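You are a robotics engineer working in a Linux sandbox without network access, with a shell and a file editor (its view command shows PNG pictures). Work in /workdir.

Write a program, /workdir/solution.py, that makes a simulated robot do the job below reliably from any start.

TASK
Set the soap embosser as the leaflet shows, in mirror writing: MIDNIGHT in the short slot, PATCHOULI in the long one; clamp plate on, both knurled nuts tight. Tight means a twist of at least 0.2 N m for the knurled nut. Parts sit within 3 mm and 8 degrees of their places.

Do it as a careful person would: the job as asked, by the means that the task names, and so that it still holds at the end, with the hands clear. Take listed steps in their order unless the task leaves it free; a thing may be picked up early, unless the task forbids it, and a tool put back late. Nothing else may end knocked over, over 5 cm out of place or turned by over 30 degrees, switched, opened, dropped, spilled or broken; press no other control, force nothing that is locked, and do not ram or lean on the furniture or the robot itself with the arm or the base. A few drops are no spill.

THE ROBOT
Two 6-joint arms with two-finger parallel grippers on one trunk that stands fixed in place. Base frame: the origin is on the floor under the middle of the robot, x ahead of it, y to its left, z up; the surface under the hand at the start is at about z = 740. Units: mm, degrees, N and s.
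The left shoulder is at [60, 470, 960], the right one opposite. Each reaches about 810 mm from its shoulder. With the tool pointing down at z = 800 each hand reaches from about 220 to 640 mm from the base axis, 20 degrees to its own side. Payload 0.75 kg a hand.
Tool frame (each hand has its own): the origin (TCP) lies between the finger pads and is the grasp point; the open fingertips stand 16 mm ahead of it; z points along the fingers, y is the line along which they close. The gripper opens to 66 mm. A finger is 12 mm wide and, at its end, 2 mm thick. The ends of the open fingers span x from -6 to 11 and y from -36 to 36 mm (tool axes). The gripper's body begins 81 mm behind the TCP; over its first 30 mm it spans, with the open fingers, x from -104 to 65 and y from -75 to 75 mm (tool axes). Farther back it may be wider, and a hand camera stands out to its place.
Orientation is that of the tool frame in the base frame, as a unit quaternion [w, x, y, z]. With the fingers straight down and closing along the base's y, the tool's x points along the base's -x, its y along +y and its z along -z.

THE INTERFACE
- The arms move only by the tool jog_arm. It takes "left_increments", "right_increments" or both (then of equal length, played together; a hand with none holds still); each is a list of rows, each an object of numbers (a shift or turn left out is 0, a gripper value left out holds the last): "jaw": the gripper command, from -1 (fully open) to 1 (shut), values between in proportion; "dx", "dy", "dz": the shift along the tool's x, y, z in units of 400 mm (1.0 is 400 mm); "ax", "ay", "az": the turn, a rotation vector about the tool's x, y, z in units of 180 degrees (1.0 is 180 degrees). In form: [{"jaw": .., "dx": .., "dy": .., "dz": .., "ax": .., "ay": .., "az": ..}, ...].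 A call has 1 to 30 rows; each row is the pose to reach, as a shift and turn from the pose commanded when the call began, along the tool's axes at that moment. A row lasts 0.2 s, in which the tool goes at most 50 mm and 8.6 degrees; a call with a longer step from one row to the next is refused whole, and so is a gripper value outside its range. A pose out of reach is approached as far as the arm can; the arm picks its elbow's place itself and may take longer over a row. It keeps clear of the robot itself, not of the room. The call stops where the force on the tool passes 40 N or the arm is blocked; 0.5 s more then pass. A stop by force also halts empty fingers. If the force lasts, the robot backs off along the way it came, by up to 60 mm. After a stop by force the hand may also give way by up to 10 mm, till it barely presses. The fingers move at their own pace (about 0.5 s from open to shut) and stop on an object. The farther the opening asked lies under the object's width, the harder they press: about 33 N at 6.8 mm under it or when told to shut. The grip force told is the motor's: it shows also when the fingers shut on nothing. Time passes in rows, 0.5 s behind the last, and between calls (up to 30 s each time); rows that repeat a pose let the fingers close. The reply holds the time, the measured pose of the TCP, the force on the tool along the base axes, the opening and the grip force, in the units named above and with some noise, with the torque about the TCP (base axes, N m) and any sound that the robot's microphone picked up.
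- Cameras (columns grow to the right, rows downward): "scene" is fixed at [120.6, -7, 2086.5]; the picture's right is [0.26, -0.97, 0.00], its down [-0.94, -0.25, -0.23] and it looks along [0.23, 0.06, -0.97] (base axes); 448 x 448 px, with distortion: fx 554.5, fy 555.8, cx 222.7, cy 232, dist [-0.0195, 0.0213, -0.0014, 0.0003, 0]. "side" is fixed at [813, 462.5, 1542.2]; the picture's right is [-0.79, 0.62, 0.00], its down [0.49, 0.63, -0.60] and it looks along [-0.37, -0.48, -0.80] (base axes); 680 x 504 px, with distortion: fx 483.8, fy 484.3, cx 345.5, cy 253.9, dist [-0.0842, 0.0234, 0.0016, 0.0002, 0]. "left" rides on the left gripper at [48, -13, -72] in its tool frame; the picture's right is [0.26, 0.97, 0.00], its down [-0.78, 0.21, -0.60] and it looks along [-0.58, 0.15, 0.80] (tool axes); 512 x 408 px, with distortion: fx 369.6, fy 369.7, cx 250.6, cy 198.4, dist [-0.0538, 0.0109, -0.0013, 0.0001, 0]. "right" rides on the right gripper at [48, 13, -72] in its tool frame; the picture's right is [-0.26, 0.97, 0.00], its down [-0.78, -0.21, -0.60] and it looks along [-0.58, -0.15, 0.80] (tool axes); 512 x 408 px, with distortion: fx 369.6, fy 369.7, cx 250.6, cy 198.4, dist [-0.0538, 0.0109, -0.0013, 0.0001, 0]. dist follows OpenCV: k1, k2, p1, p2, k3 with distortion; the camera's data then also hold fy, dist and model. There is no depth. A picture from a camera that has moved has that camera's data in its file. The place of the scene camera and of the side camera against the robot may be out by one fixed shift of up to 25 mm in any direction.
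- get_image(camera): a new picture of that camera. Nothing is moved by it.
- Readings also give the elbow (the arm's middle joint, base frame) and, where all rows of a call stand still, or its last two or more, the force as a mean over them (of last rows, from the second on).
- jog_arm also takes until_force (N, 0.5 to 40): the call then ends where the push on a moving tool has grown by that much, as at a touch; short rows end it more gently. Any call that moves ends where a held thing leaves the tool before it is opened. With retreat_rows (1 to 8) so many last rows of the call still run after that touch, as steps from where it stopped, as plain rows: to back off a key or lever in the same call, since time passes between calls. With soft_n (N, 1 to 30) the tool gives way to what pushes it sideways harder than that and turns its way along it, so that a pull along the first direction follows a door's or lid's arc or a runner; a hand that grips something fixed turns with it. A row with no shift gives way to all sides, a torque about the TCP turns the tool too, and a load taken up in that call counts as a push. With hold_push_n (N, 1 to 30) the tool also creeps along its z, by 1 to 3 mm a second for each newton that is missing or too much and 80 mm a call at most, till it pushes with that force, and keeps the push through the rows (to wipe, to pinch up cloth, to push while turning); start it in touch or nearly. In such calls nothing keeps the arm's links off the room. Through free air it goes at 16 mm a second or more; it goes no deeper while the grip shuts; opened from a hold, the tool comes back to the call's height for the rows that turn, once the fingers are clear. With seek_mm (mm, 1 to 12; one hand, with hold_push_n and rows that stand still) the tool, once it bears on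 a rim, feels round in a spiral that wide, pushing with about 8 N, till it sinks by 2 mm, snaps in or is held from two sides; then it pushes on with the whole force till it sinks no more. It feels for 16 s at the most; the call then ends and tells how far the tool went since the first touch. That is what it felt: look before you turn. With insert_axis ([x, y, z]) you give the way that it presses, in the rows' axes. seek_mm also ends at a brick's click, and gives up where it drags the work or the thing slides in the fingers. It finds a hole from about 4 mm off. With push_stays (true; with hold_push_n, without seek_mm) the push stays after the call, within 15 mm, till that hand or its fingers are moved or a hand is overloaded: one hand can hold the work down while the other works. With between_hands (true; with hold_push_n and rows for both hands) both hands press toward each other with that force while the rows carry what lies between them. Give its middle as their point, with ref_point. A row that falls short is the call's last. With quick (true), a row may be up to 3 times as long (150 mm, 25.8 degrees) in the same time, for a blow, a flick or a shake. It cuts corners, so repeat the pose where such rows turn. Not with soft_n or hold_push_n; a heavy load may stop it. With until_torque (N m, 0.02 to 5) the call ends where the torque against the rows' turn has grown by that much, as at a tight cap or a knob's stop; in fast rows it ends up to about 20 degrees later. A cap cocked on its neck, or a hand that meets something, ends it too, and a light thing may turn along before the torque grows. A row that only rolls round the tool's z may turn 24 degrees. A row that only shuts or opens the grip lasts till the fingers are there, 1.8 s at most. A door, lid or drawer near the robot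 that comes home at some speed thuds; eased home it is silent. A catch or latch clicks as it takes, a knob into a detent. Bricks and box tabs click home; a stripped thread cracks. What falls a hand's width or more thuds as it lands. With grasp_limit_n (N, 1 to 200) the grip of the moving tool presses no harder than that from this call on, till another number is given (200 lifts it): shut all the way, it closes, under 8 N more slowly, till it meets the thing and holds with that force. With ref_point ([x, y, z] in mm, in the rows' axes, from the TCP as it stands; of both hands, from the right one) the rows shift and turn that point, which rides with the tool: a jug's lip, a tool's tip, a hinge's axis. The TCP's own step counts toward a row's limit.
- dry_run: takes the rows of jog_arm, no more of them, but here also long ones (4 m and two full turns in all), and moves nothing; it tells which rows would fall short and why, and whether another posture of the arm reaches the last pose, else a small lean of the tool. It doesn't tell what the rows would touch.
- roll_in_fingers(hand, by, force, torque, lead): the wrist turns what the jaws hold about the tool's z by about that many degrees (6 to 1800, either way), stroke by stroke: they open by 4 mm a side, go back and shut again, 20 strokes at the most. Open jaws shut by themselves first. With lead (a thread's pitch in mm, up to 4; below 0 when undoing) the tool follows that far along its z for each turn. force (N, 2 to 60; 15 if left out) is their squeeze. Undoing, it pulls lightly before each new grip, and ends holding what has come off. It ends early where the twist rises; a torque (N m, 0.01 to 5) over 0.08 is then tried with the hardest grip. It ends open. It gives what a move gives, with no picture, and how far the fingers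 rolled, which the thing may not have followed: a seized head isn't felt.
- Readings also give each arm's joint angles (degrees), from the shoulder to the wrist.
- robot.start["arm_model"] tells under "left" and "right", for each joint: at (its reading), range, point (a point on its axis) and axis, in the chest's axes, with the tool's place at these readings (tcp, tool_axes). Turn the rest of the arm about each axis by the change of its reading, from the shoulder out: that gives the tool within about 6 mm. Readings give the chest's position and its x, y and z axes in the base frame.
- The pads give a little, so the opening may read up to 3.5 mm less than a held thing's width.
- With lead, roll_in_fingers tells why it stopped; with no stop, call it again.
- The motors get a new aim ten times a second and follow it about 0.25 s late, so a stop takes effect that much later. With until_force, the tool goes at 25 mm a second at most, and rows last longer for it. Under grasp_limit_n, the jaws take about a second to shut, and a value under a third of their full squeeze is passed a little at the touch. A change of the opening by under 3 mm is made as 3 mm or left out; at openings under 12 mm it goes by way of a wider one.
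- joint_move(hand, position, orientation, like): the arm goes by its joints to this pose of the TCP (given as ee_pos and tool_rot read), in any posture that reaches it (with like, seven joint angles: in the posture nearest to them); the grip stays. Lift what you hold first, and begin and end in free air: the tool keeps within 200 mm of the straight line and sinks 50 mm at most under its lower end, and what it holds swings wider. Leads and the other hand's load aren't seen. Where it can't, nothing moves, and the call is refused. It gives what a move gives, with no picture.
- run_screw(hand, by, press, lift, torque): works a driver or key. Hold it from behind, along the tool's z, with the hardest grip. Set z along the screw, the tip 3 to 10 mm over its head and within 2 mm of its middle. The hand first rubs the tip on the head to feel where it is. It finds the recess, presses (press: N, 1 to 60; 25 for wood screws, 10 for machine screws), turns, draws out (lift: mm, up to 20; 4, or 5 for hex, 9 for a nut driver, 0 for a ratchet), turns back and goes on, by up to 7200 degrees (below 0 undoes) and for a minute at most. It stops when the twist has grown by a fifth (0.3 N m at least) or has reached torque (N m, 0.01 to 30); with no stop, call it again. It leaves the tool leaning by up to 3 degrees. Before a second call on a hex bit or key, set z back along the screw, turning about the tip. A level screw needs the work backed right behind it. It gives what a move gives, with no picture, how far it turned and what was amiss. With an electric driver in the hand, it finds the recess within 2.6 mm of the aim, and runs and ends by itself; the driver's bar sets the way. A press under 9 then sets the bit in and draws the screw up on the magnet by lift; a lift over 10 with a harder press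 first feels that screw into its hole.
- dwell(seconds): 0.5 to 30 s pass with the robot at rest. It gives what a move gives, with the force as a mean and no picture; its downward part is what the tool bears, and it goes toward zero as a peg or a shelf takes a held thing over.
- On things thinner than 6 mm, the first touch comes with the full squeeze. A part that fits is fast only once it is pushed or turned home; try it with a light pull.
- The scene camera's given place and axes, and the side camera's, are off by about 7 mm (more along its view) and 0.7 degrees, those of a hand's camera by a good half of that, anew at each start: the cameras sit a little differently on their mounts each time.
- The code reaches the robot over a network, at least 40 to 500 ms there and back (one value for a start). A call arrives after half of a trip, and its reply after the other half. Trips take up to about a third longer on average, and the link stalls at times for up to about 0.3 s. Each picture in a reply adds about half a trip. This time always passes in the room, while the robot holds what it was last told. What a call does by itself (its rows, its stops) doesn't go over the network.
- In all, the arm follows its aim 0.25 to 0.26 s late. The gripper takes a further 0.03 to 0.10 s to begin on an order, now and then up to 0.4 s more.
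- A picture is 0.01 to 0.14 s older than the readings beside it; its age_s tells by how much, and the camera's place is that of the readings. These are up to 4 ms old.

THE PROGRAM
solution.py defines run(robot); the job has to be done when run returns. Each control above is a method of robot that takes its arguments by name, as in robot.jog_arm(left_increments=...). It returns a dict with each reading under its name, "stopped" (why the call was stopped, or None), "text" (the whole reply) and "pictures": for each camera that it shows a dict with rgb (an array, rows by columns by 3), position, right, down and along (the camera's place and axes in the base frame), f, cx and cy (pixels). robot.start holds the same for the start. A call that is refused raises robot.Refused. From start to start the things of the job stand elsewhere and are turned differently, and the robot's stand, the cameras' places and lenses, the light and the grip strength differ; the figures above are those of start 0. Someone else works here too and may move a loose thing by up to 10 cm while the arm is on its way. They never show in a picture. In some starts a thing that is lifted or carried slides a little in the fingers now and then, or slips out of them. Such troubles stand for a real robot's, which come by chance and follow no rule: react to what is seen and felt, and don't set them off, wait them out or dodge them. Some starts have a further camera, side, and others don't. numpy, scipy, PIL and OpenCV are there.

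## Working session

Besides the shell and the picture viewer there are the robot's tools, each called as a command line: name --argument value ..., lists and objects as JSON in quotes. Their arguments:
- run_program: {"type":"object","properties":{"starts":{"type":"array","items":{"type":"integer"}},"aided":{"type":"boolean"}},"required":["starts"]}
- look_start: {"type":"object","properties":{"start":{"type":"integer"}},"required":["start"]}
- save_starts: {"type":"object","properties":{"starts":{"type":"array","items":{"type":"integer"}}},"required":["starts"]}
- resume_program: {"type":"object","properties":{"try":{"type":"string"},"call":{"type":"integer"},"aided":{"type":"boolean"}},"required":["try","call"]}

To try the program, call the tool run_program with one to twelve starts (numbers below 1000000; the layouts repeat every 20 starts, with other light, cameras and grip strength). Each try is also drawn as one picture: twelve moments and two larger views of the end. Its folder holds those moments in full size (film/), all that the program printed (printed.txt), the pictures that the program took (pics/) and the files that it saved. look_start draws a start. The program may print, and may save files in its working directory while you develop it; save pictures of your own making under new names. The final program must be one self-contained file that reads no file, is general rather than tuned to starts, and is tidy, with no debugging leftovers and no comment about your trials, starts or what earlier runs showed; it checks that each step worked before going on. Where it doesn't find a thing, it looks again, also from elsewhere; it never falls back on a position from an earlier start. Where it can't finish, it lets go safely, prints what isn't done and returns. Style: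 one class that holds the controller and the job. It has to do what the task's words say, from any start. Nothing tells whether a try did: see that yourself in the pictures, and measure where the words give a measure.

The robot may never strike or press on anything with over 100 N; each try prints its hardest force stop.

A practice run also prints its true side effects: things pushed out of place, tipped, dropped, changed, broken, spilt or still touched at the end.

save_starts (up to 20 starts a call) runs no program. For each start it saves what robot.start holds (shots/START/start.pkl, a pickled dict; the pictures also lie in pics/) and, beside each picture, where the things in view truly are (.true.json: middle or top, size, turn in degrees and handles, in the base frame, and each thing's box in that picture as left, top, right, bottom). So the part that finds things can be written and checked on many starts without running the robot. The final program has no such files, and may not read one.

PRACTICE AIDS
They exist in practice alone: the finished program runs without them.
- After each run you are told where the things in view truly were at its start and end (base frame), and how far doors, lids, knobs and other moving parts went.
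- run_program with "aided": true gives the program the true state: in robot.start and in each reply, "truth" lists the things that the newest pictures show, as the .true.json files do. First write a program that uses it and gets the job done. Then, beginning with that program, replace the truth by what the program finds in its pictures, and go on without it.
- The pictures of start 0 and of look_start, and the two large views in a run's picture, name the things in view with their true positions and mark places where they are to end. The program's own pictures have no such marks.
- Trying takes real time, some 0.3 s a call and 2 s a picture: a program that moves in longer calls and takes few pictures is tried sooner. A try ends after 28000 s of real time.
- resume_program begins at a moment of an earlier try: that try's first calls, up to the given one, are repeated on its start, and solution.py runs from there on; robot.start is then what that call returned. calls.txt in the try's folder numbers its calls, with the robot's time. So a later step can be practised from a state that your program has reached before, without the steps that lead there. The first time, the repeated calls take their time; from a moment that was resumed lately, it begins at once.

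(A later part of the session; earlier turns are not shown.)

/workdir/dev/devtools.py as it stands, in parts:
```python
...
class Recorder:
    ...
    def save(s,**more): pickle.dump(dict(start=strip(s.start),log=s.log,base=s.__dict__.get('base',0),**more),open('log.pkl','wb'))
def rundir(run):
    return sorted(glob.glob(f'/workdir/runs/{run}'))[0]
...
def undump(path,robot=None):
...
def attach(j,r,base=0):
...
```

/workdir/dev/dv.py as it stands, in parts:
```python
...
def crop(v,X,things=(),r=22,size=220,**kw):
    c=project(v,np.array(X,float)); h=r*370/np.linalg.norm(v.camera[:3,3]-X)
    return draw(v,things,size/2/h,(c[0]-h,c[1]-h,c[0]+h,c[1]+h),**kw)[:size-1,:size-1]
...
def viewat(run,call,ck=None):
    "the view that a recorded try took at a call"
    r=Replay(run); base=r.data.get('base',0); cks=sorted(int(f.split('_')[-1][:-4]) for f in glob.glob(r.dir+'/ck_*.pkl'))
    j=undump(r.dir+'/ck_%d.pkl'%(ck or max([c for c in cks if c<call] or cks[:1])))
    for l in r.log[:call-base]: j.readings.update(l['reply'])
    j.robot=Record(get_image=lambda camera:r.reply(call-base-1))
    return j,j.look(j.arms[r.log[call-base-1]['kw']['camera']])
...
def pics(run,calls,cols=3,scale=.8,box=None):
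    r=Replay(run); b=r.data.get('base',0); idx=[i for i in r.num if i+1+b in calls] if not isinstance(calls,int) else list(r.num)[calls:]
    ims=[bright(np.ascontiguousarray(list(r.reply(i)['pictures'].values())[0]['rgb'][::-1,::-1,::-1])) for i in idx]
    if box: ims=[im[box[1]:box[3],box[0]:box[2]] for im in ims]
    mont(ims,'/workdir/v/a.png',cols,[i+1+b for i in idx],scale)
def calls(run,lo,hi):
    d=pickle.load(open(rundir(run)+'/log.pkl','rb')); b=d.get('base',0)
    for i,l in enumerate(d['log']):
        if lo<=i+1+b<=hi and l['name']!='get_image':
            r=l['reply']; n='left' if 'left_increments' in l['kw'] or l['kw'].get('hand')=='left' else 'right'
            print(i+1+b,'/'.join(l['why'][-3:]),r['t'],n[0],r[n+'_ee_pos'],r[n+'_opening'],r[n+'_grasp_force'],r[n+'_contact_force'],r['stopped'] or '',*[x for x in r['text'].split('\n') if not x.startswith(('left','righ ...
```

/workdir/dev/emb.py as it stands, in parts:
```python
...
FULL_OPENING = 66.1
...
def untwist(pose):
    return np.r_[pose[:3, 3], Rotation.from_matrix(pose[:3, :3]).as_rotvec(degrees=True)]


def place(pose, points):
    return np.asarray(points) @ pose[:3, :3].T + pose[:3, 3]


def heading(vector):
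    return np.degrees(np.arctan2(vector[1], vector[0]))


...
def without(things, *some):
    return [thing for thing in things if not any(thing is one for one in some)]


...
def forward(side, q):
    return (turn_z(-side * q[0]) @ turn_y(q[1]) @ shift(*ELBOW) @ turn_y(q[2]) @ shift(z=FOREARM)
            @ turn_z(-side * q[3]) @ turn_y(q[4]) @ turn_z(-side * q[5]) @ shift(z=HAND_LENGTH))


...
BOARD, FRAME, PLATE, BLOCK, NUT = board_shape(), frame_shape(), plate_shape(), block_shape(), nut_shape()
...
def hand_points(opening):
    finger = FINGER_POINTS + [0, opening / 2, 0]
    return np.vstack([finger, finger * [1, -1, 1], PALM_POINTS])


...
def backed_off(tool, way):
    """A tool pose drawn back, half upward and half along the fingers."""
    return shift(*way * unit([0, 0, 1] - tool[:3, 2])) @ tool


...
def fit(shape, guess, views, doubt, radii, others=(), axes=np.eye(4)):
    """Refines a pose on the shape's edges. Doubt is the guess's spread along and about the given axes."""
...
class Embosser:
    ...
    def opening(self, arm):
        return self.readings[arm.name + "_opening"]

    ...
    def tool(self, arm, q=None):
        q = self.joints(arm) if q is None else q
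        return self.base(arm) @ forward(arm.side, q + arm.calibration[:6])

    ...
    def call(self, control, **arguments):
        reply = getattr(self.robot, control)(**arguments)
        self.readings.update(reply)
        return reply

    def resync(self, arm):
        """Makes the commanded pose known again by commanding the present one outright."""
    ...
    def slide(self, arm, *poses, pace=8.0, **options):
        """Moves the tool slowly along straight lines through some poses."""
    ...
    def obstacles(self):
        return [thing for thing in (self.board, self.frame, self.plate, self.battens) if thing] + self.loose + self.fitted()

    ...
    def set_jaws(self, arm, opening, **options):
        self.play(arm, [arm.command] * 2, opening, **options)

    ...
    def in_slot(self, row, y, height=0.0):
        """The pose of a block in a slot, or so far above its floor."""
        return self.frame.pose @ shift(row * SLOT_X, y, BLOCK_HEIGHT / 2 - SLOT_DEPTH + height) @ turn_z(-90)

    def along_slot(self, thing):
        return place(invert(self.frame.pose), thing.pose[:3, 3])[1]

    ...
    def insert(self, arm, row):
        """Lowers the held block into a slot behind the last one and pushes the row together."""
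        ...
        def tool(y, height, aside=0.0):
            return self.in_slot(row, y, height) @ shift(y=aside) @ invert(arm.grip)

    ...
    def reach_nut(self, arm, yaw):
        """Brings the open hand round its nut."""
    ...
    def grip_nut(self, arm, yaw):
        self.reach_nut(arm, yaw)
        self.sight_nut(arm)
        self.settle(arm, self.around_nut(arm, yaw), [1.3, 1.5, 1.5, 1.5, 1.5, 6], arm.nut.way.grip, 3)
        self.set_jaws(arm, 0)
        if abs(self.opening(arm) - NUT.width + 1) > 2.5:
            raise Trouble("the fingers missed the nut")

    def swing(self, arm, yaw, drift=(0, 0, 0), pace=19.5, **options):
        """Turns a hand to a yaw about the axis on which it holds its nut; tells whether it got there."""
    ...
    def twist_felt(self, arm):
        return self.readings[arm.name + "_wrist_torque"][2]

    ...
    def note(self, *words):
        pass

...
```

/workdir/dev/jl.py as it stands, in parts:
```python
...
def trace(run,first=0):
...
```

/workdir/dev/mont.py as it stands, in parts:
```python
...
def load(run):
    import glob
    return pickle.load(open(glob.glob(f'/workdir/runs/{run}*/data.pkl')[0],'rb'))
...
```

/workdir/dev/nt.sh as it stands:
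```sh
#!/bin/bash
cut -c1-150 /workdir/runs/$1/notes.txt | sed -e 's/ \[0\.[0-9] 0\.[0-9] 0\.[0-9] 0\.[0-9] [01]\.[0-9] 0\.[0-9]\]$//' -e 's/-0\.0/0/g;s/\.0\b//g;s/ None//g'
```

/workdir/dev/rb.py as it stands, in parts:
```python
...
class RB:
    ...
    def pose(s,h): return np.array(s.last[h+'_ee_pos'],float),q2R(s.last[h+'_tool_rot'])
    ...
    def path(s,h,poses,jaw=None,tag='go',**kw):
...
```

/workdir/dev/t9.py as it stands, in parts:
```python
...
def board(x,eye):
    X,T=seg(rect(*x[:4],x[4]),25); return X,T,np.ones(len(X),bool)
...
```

View /workdir/v/a.png

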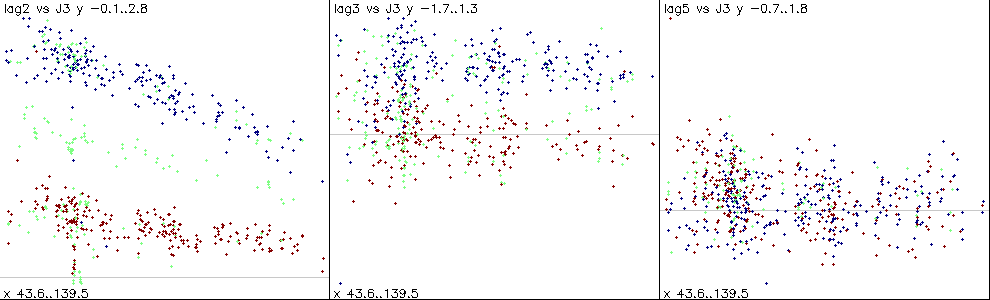

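```bash
cd /workdir/dev; export OMP_NUM_THREADS=1; python3 - <<'EOF'
from dv import *
pics('014_start1',[132,160,222,251],2,.9)
calls('014_start1',136,157)
j=undump(rundir('014_start1')+'/ck_251.pkl'); print(j.frame.pose[:3,3])
EOF
cd ..; for s in 1 5 6 10; do dev/nt.sh 014_start$s | grep -E " (down|sits) " | grep -v "down [0-9]" | awk '{if($2=="down") printf "(%s,%s) ",$4,$5; else printf "%s:%s | ",$3,$(NF-3)}'; echo; done
```

```text
136 slide/drive/play 263.6 l [516.5, 70.3, 791.6] 12.8 32.7 [0.3, -0.4, 0.5] 
137 settle/drive/play 264.7 l [517.4, 69.8, 795.3] 12.8 32.9 [-4.0, 3.2, -1.2] 
138 settle/drive/play 265.7 l [516.5, 71.2, 791.2] 12.8 33.4 [-1.0, 1.1, 2.4] 
139 settle/drive/play 266.8 l [519.4, 69.3, 797.1] 12.8 33.1 [-0.2, 0.4, -2.2] 
140 settle/drive/play 267.8 l [516.4, 71.7, 789.6] 12.8 32.6 [-3.9, 3.4, 1.5] 
141 settle/drive/play 268.9 l [520.8, 68.3, 802.1] 12.8 32.9 [-5.2, 4.2, -0.5] 
142 slide/drive/play 271.4 l [521.1, 70.4, 788.5] 12.8 33.2 [1.4, -1.7, 10.5] 
143 slide/drive/play 272.6 l [514.9, 72.4, 790.5] 12.8 32.8 [8.2, -6.7, -2.1] 
144 slide/drive/play 273.6 l [515.9, 72.0, 791.7] 12.8 32.3 [-2.3, 2.1, -2.4] 
145 settle/drive/play 274.7 l [516.3, 71.4, 792.3] 12.8 32.7 [2.3, -1.1, -0.6] 
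146 settle/drive/play 275.8 l [516.8, 69.9, 792.5] 12.8 32.7 [5.5, -5.0, -0.6] 
147 settle/drive/play 276.8 l [515.4, 71.8, 791.1] 12.8 33.0 [7.9, -7.1, -2.3] 
148 settle/drive/play 277.9 l [515.8, 72.3, 791.9] 12.8 33.5 [1.2, -0.8, -2.0] 
149 settle/drive/play 278.9 l [518.1, 71.1, 792.4] 12.8 32.7 [4.7, -3.2, -0.7] 
150 slide/drive/play 280.4 l [519.0, 71.2, 788.1] 12.8 32.8 [-0.6, -0.9, 1.2] 
151 slide/drive/play 281.6 l [515.2, 73.9, 796.9] 12.8 33.7 [1.5, -0.4, -2.5] 
152 slide/drive/play 282.7 l [518.2, 71.8, 798.0] 12.8 32.8 [-5.1, 2.9, 1.0] 
153 settle/drive/play 283.8 l [518.4, 71.2, 795.1] 12.8 33.5 [1.3, -0.8, 1.0] 
154 settle/drive/play 284.8 l [517.8, 70.8, 793.0] 12.8 33.0 [1.5, -0.9, 1.5] 
155 slide/drive/play 286.2 l [518.3, 69.8, 786.9] 12.8 33.0 [0.6, -1.0, 1.7] 
156 slide/drive/play 287.5 l [517.7, 67.9, 785.1] 12.8 32.9 [-2.2, 3.0, 1.3] 
157 release/set_jaws/play 289.1 l [515.9, 67.4, 783.1] 20.8 0.1 [-6.2, 6.1, 1.5] 
[502.59 112.14 762.  ]
(1.5,2.3) M:0.1 | (4.2,5.1) (2.6,4.6) (2.1,3.4) I:5.6 | 
(0.7,0.1) M:0.3 | (1.2,3.4) I:-0.4 | (-0.5,1.5) D:-0.2 | (0.8,0.9) N:-0.2 | (1.1,3) I:-0.1 | (0.3,0.2) G:-0.2 | (0.5,1.4) H:-0.2 | (1.2,0.5) T:-0.5 | (0.2,0.4) P:-0.3 | (0.9,1.2) A:-0.1 | (0.4,0.9) T:0 | (0.7,1.6) C:0.2 | (0.2,2.6) H:4.5 | 
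(0.4,0.1) M:0.4 | (-0.1,-0.1) I:0.2 | (0.5,1) D:-0.4 | (0.1,0.3) N:0.2 | (-0.6,-0.6) I:0.3 | (0.3,-0.6) G:0.5 | (0.5,0.3) H:-0.1 | (-0.6,1.3) T:-0.2 | (-0.4,1.8) P:-0.2 | (0.4,0.6) A:0 | 
(-0.7,1.3) M:-0.4 | (-0.8,-0.6) I:-0.3 | (-0.7,1.3) D:-0.4 | (-0.6,1.4) N:0.6 | (-0.3,2.2) I:0 | (-0.1,2.3) G:-0.6 | (-0.8,0.4) H:-0.6 | (-0.2,3.4) T:0.3 | (-0.4,0.2) P:-0.8 | (-0.3,1) A:-0.2 | (-0.6,0.6) T:-0.3 | (-0.5,2.3) C:0.1 | (-0.7,0.6) H:4.2 | (-1,-0.6) H:0.2 | (-0.3,2.2) O:0.4 | (-1.1,-0.5) U:0.5 | (-0.8,-0.3) L:-0.2 | (-0.2,1.8) I:0.2 | (-0.8,6.3]) (-0.1,7.2]) 
```

View /workdir/v/a.png

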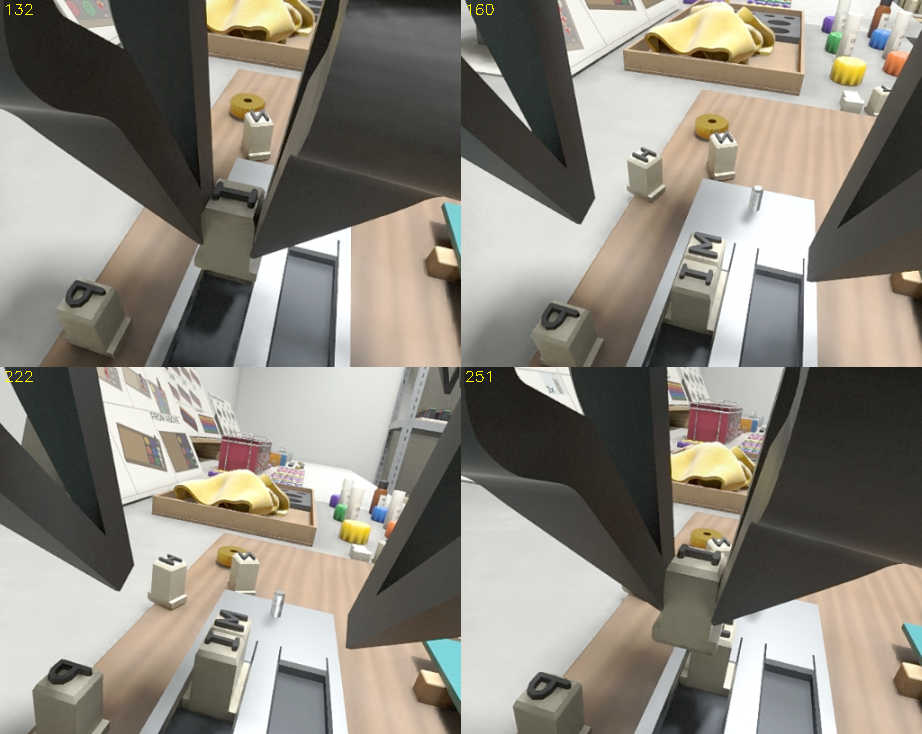

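```bash
cd /workdir/dev; export OMP_NUM_THREADS=1; python3 - <<'EOF'
from dv import *
ims=[]
for ck in (121,160,251):
    j=undump(rundir('014_start1')+'/ck_%d.pkl'%ck); print(ck,j.frame.pose[:3,3],heading(j.frame.pose[:,0]),j.board.pose[:3,3],j.plate.pose[:3,3])
j,v=viewat('014_start1',160,160)
y=j.along_slot(j.rows[1][0])+14
for h in (0,5.5):
    f=fit(BLOCK,j.in_slot(1,y,h),[v],[1.5,.8,1.5,2,2,2],(4,3,2),without(j.obstacles(),j.board)); print(f.score,f.count,untwist(invert(j.in_slot(1,y))@f.pose))
    ims.append(crop(v,f.pose[:3,3],[f,j.frame],30,330)[::-1,::-1])
j,v=viewat('014_start1',251,251)
ims.append(crop(v,j.in_slot(1,-40)[:3,3],[j.frame],55,330)[::-1,::-1])
cv2.imwrite('/workdir/v/a.png',np.hstack(ims))
EOF
```

```text
121 [502.71 112.85 762.15] 0.9110286631329344 [454.44 111.39 748.  ] [392.28 110.53 764.  ]
160 [502.62 112.52 762.51] 0.8717475017506869 [454.44 111.39 748.  ] [392.28 110.53 764.  ]
251 [502.59 112.14 762.  ] 0.9332760976271901 [454.48 111.45 748.  ] [392.27 110.47 764.08]
0.6362813810855293 53 [ 0.14 -0.36  0.52 -1.18 -0.14  0.1 ]
0.6779941846718356 63 [ 0.11 -0.75  5.82  0.59 -0.16 -0.09]
```

View /workdir/v/a.png

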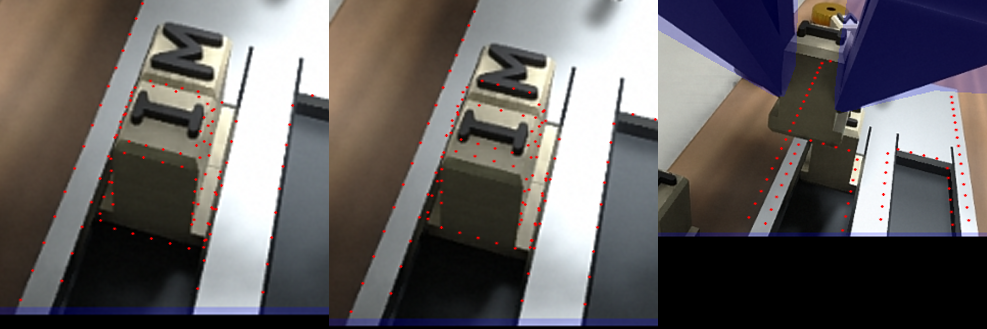

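```bash
cd /workdir/dev; export OMP_NUM_THREADS=1; python3 - <<'EOF'
from dv import *
for s in (1,5,6,10):
    d=pickle.load(open(rundir('014_start%d'%s)+'/log.pkl','rb'))
    for i,l in enumerate(d['log']):
        t=l['reply']['text']
        if 'short' in t: print(s,i+1,l['why'][-4:],[x for x in t.split('\n') if 'short' in x], l['reply']['left_joint angles'],l['reply']['right_joint angles'])
EOF
cd ..; dev/nt.sh 014_start5 | grep -B7 -A2 TROUBLE | grep -v CHECK | cut -c1-110| head -70
```

```text
1 253 ['free_hand', 'travel', 'drive', 'play'] ['left hand out of reach, approached as far as the arm can: row 5 (row 5: joint 2 at its end (1 is at the shoulder); short by 19.0 mm and 1.0 degrees)'] [56.8, 71.0, 0.0, 20.1, -5.4, 117.2, 171.2] [-4.4, -21.2, 0.0, 125.1, -2.8, 78.5, -2.6]
6 532 ['close_views', 'travel', 'drive', 'play'] ["left hand out of reach, approached as far as the arm can: row 10 (row 10: the arm would meet the robot's body; short by 14.0 mm and 0.0 degrees)"] [26.0, -12.0, 0.0, 155.0, -10.1, 26.8, -144.2] [-4.7, -20.8, 0.0, 124.5, 0.5, 78.1, -4.0]
177 grip 13.00 0.66 27 [-0.3 0.1 -0.1 0 0.6 0]
180 grip 13.00 0.58 27 [0.1 0 0 0 0.2 0]
180 slid 0.66 [-2.3 0 5.1 0 -0.7 0]
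187 confirm 0.87 71 N [0.7 0.8 -0.1 0 -0.3 -0.1]
187 plan D False left -28 9.85 True
190 confirm 0.67 59 [0 0 0.4 -0.2 -0.2 -0.3]
194 at [0.6 -0.3 -0.6 0.1 0.1 0.2]
197 TROUBLE it is not in the fingers as it should be
271 found nut nut U L I ? T ? O P T C G N H ? H E
--
293 slid 0.61 [1.5 0 -0.4 0 -0.4 0]
295 grip 13.00 0.56 37 [-0.2 0 0.1 0 -0.5 0]
295 slid 0.48 [0 0 -0.5 0 -0.2 0]
301 confirm 0.73 47 [0.3 0.2 0.1 0.3 0 -0.3]
305 plan D False left 34 11.64 True
307 confirm 0.50 51 [-0.1 0.5 -0.3 -0.2 0.1 -0.2]
309 at [-0.1 0 -0.2 0.2 0.1 0.1]
312 TROUBLE it is not in the fingers as it should be
388 found nut nut U T P L C I O T ? G H ? N H A E
--
737 frame 0.97 35 [0.1 -0.2 0.1 0 0 -0.1]
739 near [-3 -0.1 9.2 -0.1 0.1 0.1]
739 over 2.97 -0.30 [-3 -0.1 9.2 -0.1 0.1 0.1]
740 down [-3.2 0.2 2.6 -0.1 0.1 0.1]
741 pushed [1.1 2 2.6 -0.2 0 0.2]
745 frame 0.84 116 [0.6 -0.2 0 0 0 0.1]
745 sits H 0.59 59 3.97 [0 0 4.5 0.5 -0.2 0.8]
745 TROUBLE it does not sit right in its slot
817 found nut nut O L U ? E
817 plan H False left 28 8.57 True
819 confirm 0.63 52 [-0.1 0.1 -0.9 -0.7 -0.3 -0.1]
822 at [-0.4 -0.2 0.9 0 -0.2 -0.1]
825 TROUBLE it is not in the fingers as it should be
889 found nut nut U O L ? E
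889 plan H False left -40 10.25 True
892 confirm 0.58 55 [0 0.2 -0.3 -0.5 0.4 -0.2]
897 at [-0.2 -0.9 -0.9 0.2 -0.2 0.1]
900 TROUBLE it is not in the fingers as it should be
965 found nut nut O L U ? E
965 plan H False left -40 9.59 True
968 confirm 0.59 55 [-0.2 0.2 -0.5 0.4 0.1 -0.2]
973 at [-0.1 0 0 -0.1 0 0.1]
976 TROUBLE it is not in the fingers as it should be
1039 found nut nut L U ? O E
```

```bash
cd /workdir/dev; export OMP_NUM_THREADS=1; python3 - <<'EOF'
from dv import *
pics('014_start5',[190,197,307,312,745,819,825,892,900],3,.66)
for c in (195,310,823,898): calls('014_start5',c,c+1)
EOF
```

```text
195 pick/set_jaws/play 364.2 l [248.3, 38.7, 755.3] 17.0 30.0 [-2.3, 4.4, 2.3] 
196 slide/drive/play 365.8 l [249.3, 39.3, 799.5] 17.0 29.8 [-0.5, 0.9, -3.2] 
310 pick/set_jaws/play 603.5 l [242.9, 36.7, 757.6] 16.3 30.2 [-2.4, 4.4, 2.2] 
311 slide/drive/play 605.1 l [242.8, 38.2, 801.8] 16.3 30.0 [0.2, -1.9, -2.8] 
823 pick/set_jaws/play 1459.0 l [242.7, 36.5, 758.0] 16.3 30.0 [1.6, -3.3, -0.4] 
824 slide/drive/play 1460.5 l [242.8, 36.9, 803.5] 16.3 29.5 [-0.3, -0.2, -2.8] 
898 pick/set_jaws/play 1610.7 l [248.8, 42.9, 751.9] 17.8 29.7 [0.5, 1.2, 6.1] 
899 slide/drive/play 1612.2 l [247.1, 44.2, 793.9] 17.8 30.1 [3.5, -5.6, -2.6] 
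```

View /workdir/v/a.png

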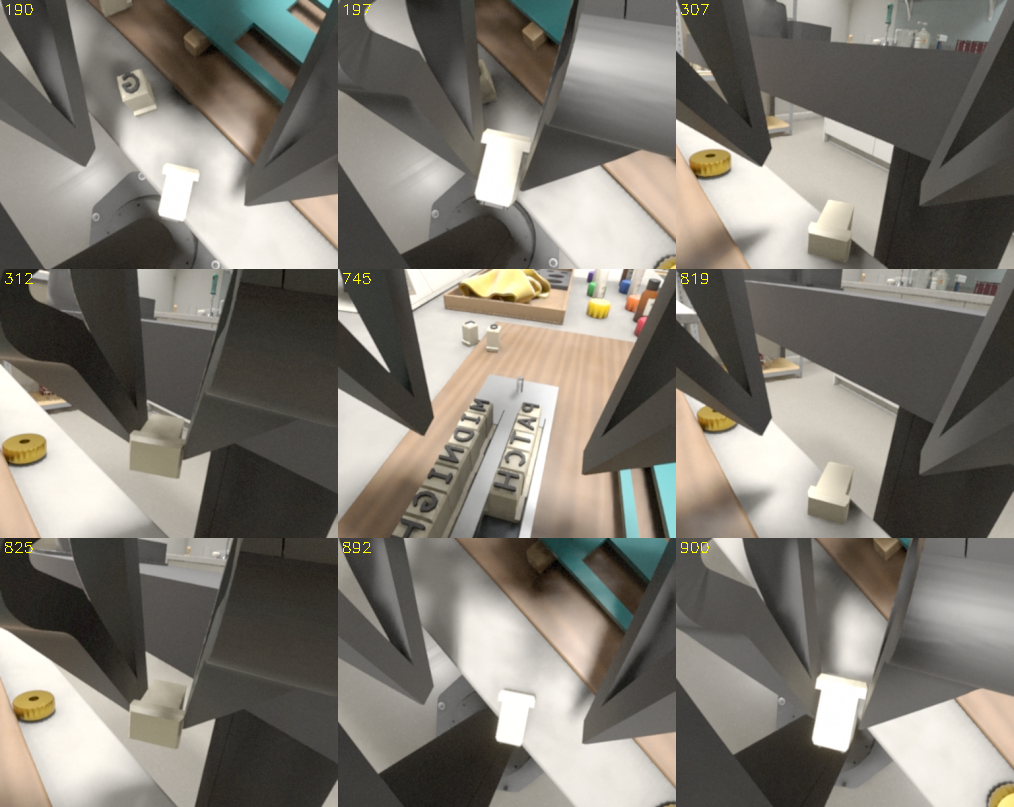

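```bash
cd /workdir; dev/nt.sh 014_start6 | grep -B12 -A4 TROUBLE | grep -v CHECK | cut -c1-110| head -50;  dev/nt.sh 014_start10 | grep -B3 -A3 TROUBLE | grep -v CHECK | cut -c1-110| tail -14
```

```text
125 at [0 0.9 0.4 -0.1 -0.3 0.1]
128 grip 12.90 0.70 34 [0.8 -0.2 0.4 0 0.3 0]
131 grip 12.90 0.62 34 [-0.1 0 0.1 0 0.1 0.1]
138 confirm 0.77 53 [0 -1.6 0.1 1.1 0.4 0]
138 plan M False right -45 5.22 True
140 confirm 0.71 57 [-0.1 1.3 -1.6 -0.7 -0.1 0.3]
144 at [1.6 0.5 -0.1 0.1 -0.4 -0.3]
147 grip 13.00 0.72 47 [0.3 -0.1 0.2 -0.1 -0.6 0]
149 grip 12.90 0.71 48 [-0.1 0 0 0 0.7 0]
157 confirm 0.71 56 [1.7 0.5 0.3 0 -0.2 0.5]
161 plan M False right 0 9.36 True
163 confirm 0.02 40 [0 5.5 -4.2 9.7 0.1 0]
163 TROUBLE it is not where it should be
244 found nut P I nut I T A E C D G H I M L H N O U
244 plan M M True left 20 1.01 False
246 confirm 0.69 68 M [2.5 -1.2 0.1 -0.3 0.3 0.3]
--
439 at [-0.5 -1.4 -1.9 0.8 0 0.1]
442 grip 12.90 0.39 35 [-0.4 -0.3 -0.2 0 -0.1 0]
442 slid 0.67 [-2 -0.2 0.6 0 -0.7 0]
444 grip 12.90 0.62 31 [0.1 0.1 -0.2 0 -0.2 0]
444 frame 0.93 41 [0 -0.1 -0.1 0 0 0]
447 near [36.2 -1.2 9.1 0 0.4 -0.3]
448 over -36.65 -42.30 [36.9 0.3 9.3 0.2 0.1 0.3]
449 down [36.8 0.4 0.6 0.5 0 0.5]
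450 pushed [43.6 0.4 0.2 0.5 0 0.5]
454 frame 0.94 66 [0 0.1 0 0 0 0]
454 sits A 0.77 53 A 07 [0 0.2 0 -0.2 0.4 0.2]
454 TROUBLE no block with that letter was found
475 pushed [1.3 -0.3 0.1 0.1 0 -0.4]
479 frame 0.98 83 [0.2 0 -0.2 0 0 0]
479 sits H 0.65 59 H 4.03 [0 0.1 4.2 0.3 -0.1 0.2]
479 TROUBLE it does not sit right in its slot
541 found nut nut L O U E I ?
541 TROUBLE no way to take it was found
602 found nut nut L O E I U
602 TROUBLE no block with that letter was found
666 found nut nut E O L I U H
669 confirm 0.59 33 H [-1.7 1 0 -0.2 -0.1 -0.5]
```

```bash
cd /workdir/dev; export OMP_NUM_THREADS=1; python3 - <<'EOF'
from dv import *
pics('014_start6',[122,128,131,138,140,147,149,157,159,161,163],4,.5)
EOF
cd ..;  dev/nt.sh 014_start6 | head -12 | cut -c1-100
```

```text
84 CHECK M
84 plan M False left 12 7.68 True
86 confirm 0.55 55 [-0.2 0 0.2 -0.1 0.1 0.1]
88 at [-0.8 -0.4 0.7 0.3 -0.1 0.2]
91 grip 12.80 0.62 28 [-0.4 -0.3 0.5 0 -0.1 -0.1]
93 grip 12.80 0.81 29 [-0.1 -0.1 0.4 0 -0.1 -0.1]
99 confirm 0.53 55 [-0.9 -0.2 -0.8 0 0.7 0.2]
99 plan M False right -45 6.03 True
102 confirm 0.71 62 [-1 0.2 2.4 0.1 0.4 -0.4]
105 at [-0.2 -0.8 0.4 0.2 0.1 0.1]
108 grip 12.80 0.38 42 [-0.2 0 -0.2 0 1.2 0]
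108 slid 0.41 [3.7 -0.2 -2.9 0 0.1 -0.1]
```

View /workdir/v/a.png

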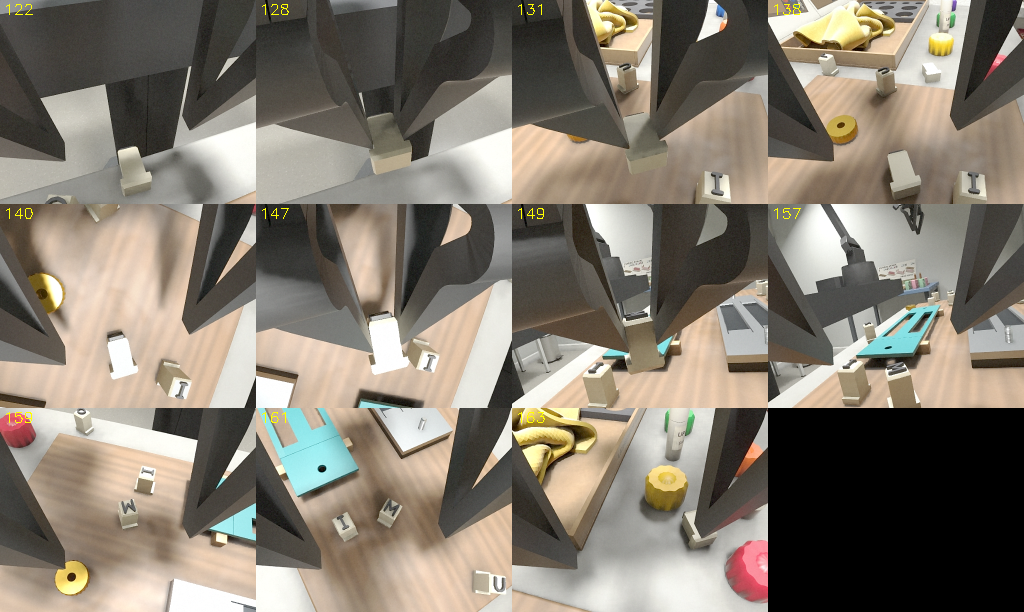

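```bash
cd /workdir && cat > solution.py <<'EOF'
import sys; sys.path.insert(0,'/workdir/dev')
import emb, devtools, pickle, traceback
from emb import *
def run(robot):
    r=devtools.Recorder(robot); j=devtools.undump('/workdir/runs/014_start10/ck_1251.pkl',r); devtools.attach(j,r,1290)
    try:
        L,R=j.arms['left'],j.arms['right']
        for a in (L,R): a.in_step=False; a.opening=FULL_OPENING
        def series(a,y,step,n,name):
            p0=j.tool(a); out=[]
            for k in range(1,n+1):
                j.swing(a,y+step*k,pace=8)
                out.append('%.0f:%.0f/%.1f'%(heading((j.tool(a)[:3,:3]@p0[:3,:3].T)[:,0]),100*j.twist_felt(a),j.opening(a)))
            j.note(name,a.name,*out)
        for a,b in ((R,L),(L,R)):
            mid=(b.nut.way.first+b.nut.way.last)/2
            j.grip_nut(b,mid)
            y=(a.nut.way.first+a.nut.way.last)/2
            j.reach_nut(a,y); series(a,y,-3,4,'open'); series(a,y-12,3,4,'open')
            j.grip_nut(a,y); series(a,y,3,16,'undo'); series(a,y+48,-3,26,'redo')
            j.set_jaws(a,37)
            if a is L:
                j.grip_nut(a,y)
                for by,tq in ((-90,None),(360,0.25),(360,0.3)):
                    kw=dict(hand='left',by=by,force=40,lead=1 if by>0 else -1)
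                    if tq: kw['torque']=tq
                    rep=j.call('roll_in_fingers',**kw)
                    j.note('roll',by,[x for x in rep['text'].split('\n') if not x.startswith(('left_','right_','chest','t:'))])
                a.in_step=False; a.opening=j.opening(a); j.resync(a)
                j.grip_nut(a,y); series(a,y,3,16,'undo')
            for c in (a,b): j.set_jaws(c,37); j.slide(c,backed_off(j.tool(c),30))
    except Exception: traceback.print_exc(file=sys.stdout,limit=-2)
    r.save()
EOF
tail -2 runs/014_start10/calls.txt | cut -c1-150
```

```text
1289 2717.4 s jog_arm
1290 2722.2 s jog_arm
```

resume_program --try "runs/014_start10" --call 1290

```text
start 10: the program ran to its end; ended at 2838 s after 75 calls; force stops 0; side effects: none; picture: runs/015_start10/film.png
truly, at the start (base frame, mm): clamp plate middle [342.0, 6.0, 762.0], turned -90.0 degrees; letter m block middle [348.0, -194.0, 762.0], turned 89.0 degrees; letter i block middle [474.0, 211.0, 762.0], turned 116.0 degrees; letter d block middle [396.0, 27.0, 762.0], turned 25.0 degrees; letter n block middle [541.0, -251.0, 754.0], turned 154.0 degrees; letter i block middle [331.0, 160.0, 762.0], turned -114.0 degrees; letter g block middle [257.0, 250.0, 747.0], turned 17.0 degrees; letter h block middle [536.0, 136.0, 754.0], turned -88.0 degrees; letter t block middle [514.0, 101.0, 762.0], turned 170.0 degrees; letter p block middle [541.0, -114.0, 754.0], turned 89.0 degrees; letter a block middle [537.0, 205.0, 754.0], turned 14.0 degrees; letter t block middle [442.0, -205.0, 762.0], turned -71.0 degrees; letter c block middle [347.0, 261.0, 762.0], turned -107.0 degrees; letter h block middle [539.0, -18.0, 754.0], turned 166.0 degrees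; letter o block middle [446.0, -287.0, 754.0], turned 95.0 degrees; letter u block middle [287.0, -223.0, 762.0], turned -131.0 degrees
truly, at the end (base frame, mm): clamp plate middle [447.0, 11.0, 764.0], turned -98.0 degrees; letter m block middle [456.0, -40.0, 770.0], turned -98.0 degrees; letter i block middle [458.0, -26.0, 770.0], turned 82.0 degrees; letter d block middle [460.0, -12.0, 770.0], turned -98.0 degrees; letter n block middle [462.0, 2.0, 770.0], turned -98.0 degrees; letter i block middle [464.0, 15.0, 770.0], turned -98.0 degrees; letter g block middle [466.0, 29.0, 770.0], turned -98.0 degrees; letter h block middle [431.0, 12.0, 770.0], turned -98.0 degrees; letter t block middle [470.0, 57.0, 770.0], turned -98.0 degrees; letter p block middle [424.0, -43.0, 770.0], turned -98.0 degrees; letter a block middle [425.0, -29.0, 770.0], turned -98.0 degrees; letter t block middle [427.0, -16.0, 770.0], turned -98.0 degrees; letter c block middle [429.0, -2.0, 770.0], turned -98.0 degrees; letter h block middle [468.0, 43.0, 770.0], turned 82.0 degrees; letter o block middle [433.0, 25.0, 770.0], turned -98.0 degrees; letter u block middle [435.0, 39.0, 770.0], turned -98.0 degrees
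Traceback (most recent call last):
  File "/workdir/dev/emb.py", line 1620, in reach_nut
    self.sight_nut(arm)
    ~~~~~~~~~~~~~~^^^^^
  File "/workdir/dev/emb.py", line 1610, in sight_nut
    raise Trouble("the nut is not on its stud")
emb.Trouble: the nut is not on its stud
```

```bash
cd /workdir; cut -c1-400 runs/015_start10/notes.txt; cd dev; python3 - <<'EOF'
from dv import *
pics('015_start10',-3,3,.66)
EOF
```

```text
1293 nut left 0.63 [6.8 0.2 -0.6]
1295 nut left 0.69 [7.1 -0.0 -0.6]
1302 nut right 0.62 [-1.8 -0.7 0.2]
1307 open right -3:6/38.8 -5:3/38.8 -8:4/38.8 -11:4/38.8
1311 open right 3:-7/38.8 6:-7/38.8 8:-7/38.8 11:-7/38.8
1313 nut right 0.74 [-1.4 -0.3 -0.5]
1332 undo right 3:-11/24.8 6:-16/24.8 9:-15/24.8 12:-11/24.8 15:-15/24.8 18:-15/24.8 21:-9/24.8 24:-19/24.8 27:-18/24.8 30:-15/24.8 33:-16/24.8 36:-8/24.8 39:-7/24.8 42:-10/24.8 45:-10/24.8 48:-7/24.8
1358 redo right -3:10/24.8 -6:12/24.8 -8:7/24.8 -12:10/24.8 -15:13/24.8 -18:15/24.8 -20:18/24.8 -23:15/24.8 -27:19/24.8 -29:11/24.6 -32:16/24.4 -36:-3/24.2 -38:21/24.0 -41:20/24.0 -44:21/24.0 -47:20/24.0 -50:26/24.2 -53:30/24.2 -56:26/24.2 -59:32/24.2 -62:33/24.2 -65:36/24.4 -68:29/24.4 -71:31/24.4 -74:34/24.4 -77:23/24.6
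1365 nut right 0.22 [-9.2 3.6 -0.6]
```

```bash
cd /workdir/dev; export OMP_NUM_THREADS=1; cat > ../t.py <<'EOF'
import sys; sys.path.insert(0,'/workdir/dev')
from jl import *
T=trace('014_start6',455); t=T[-1]; a=t.arm
for q in list(t.rows[7:])+[t.q]:
    P=a.shoulder@forward(a.side,q); H=place(P,hand_points(66)); print(q.round(0),P[:3,3].round(0),P[:3,2].round(2),H.min(0).round(0), (P[:3,3]-199.8*P[:3,2]).round(0))
print(t.why, a.shoulder[:3,3])
for run in ('014_start5','014_start6','014_start10'):
    T=trace(run,0); best=[]
    for t in T:
        for q in t.rows[-1:]:
            P=t.arm.shoulder@forward(t.arm.side,q); H=place(P,hand_points(66)); best.append((round(q[2]),H[:,0].min().round(0),H[H[:,0].argmin(),2].round(0)))
    print(run,sorted(best)[-3:],sorted(best,key=lambda b:b[1])[:3])
EOF
python3 ../t.py | sed 's/np.float64//g'
```

```text
[  24.  -13.  153.   -7.   31. -146.] [261. 395. 838.] [ 0.16 -0.   -0.99] [124. 317. 821.] [ 228.  396. 1035.]
[  26.  -14.  155.   -9.   29. -145.] [259. 390. 839.] [ 0.2  -0.01 -0.98] [118. 314. 822.] [ 219.  393. 1034.]
[  26.   -8.  156.  -11.   23. -143.] [257. 390. 816.] [ 0.19 -0.01 -0.98] [118. 315. 800.] [ 219.  392. 1012.]
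[  26.   -8.  156.  -11.   23. -143.] [257. 390. 816.] [ 0.19 -0.01 -0.98] [118. 315. 800.] [ 219.  392. 1012.]
[  26.  -12.  155.  -10.   27. -144.] [258. 391. 830.] [ 0.2  -0.01 -0.98] [118. 315. 814.] [ 219.  392. 1026.]
['survey', 'inspect', 'close_views', 'travel', 'drive', 'play'] [ 60. 470. 960.]
014_start5 [(130, (239.0), (991.0)), (130, (239.0), (991.0)), (130, (262.0), (848.0))] [(101, (147.0), (959.0)), (101, (147.0), (941.0)), (101, (147.0), (921.0))]
014_start6 [(140, (162.0), (904.0)), (145, (177.0), (938.0)), (156, (118.0), (942.0))] [(156, (118.0), (942.0)), (101, (161.0), (911.0)), (101, (161.0), (916.0))]
014_start10 [(132, (145.0), (961.0)), (133, (139.0), (949.0)), (133, (142.0), (931.0))] [(133, (139.0), (949.0)), (133, (142.0), (931.0)), (132, (143.0), (935.0))]
```

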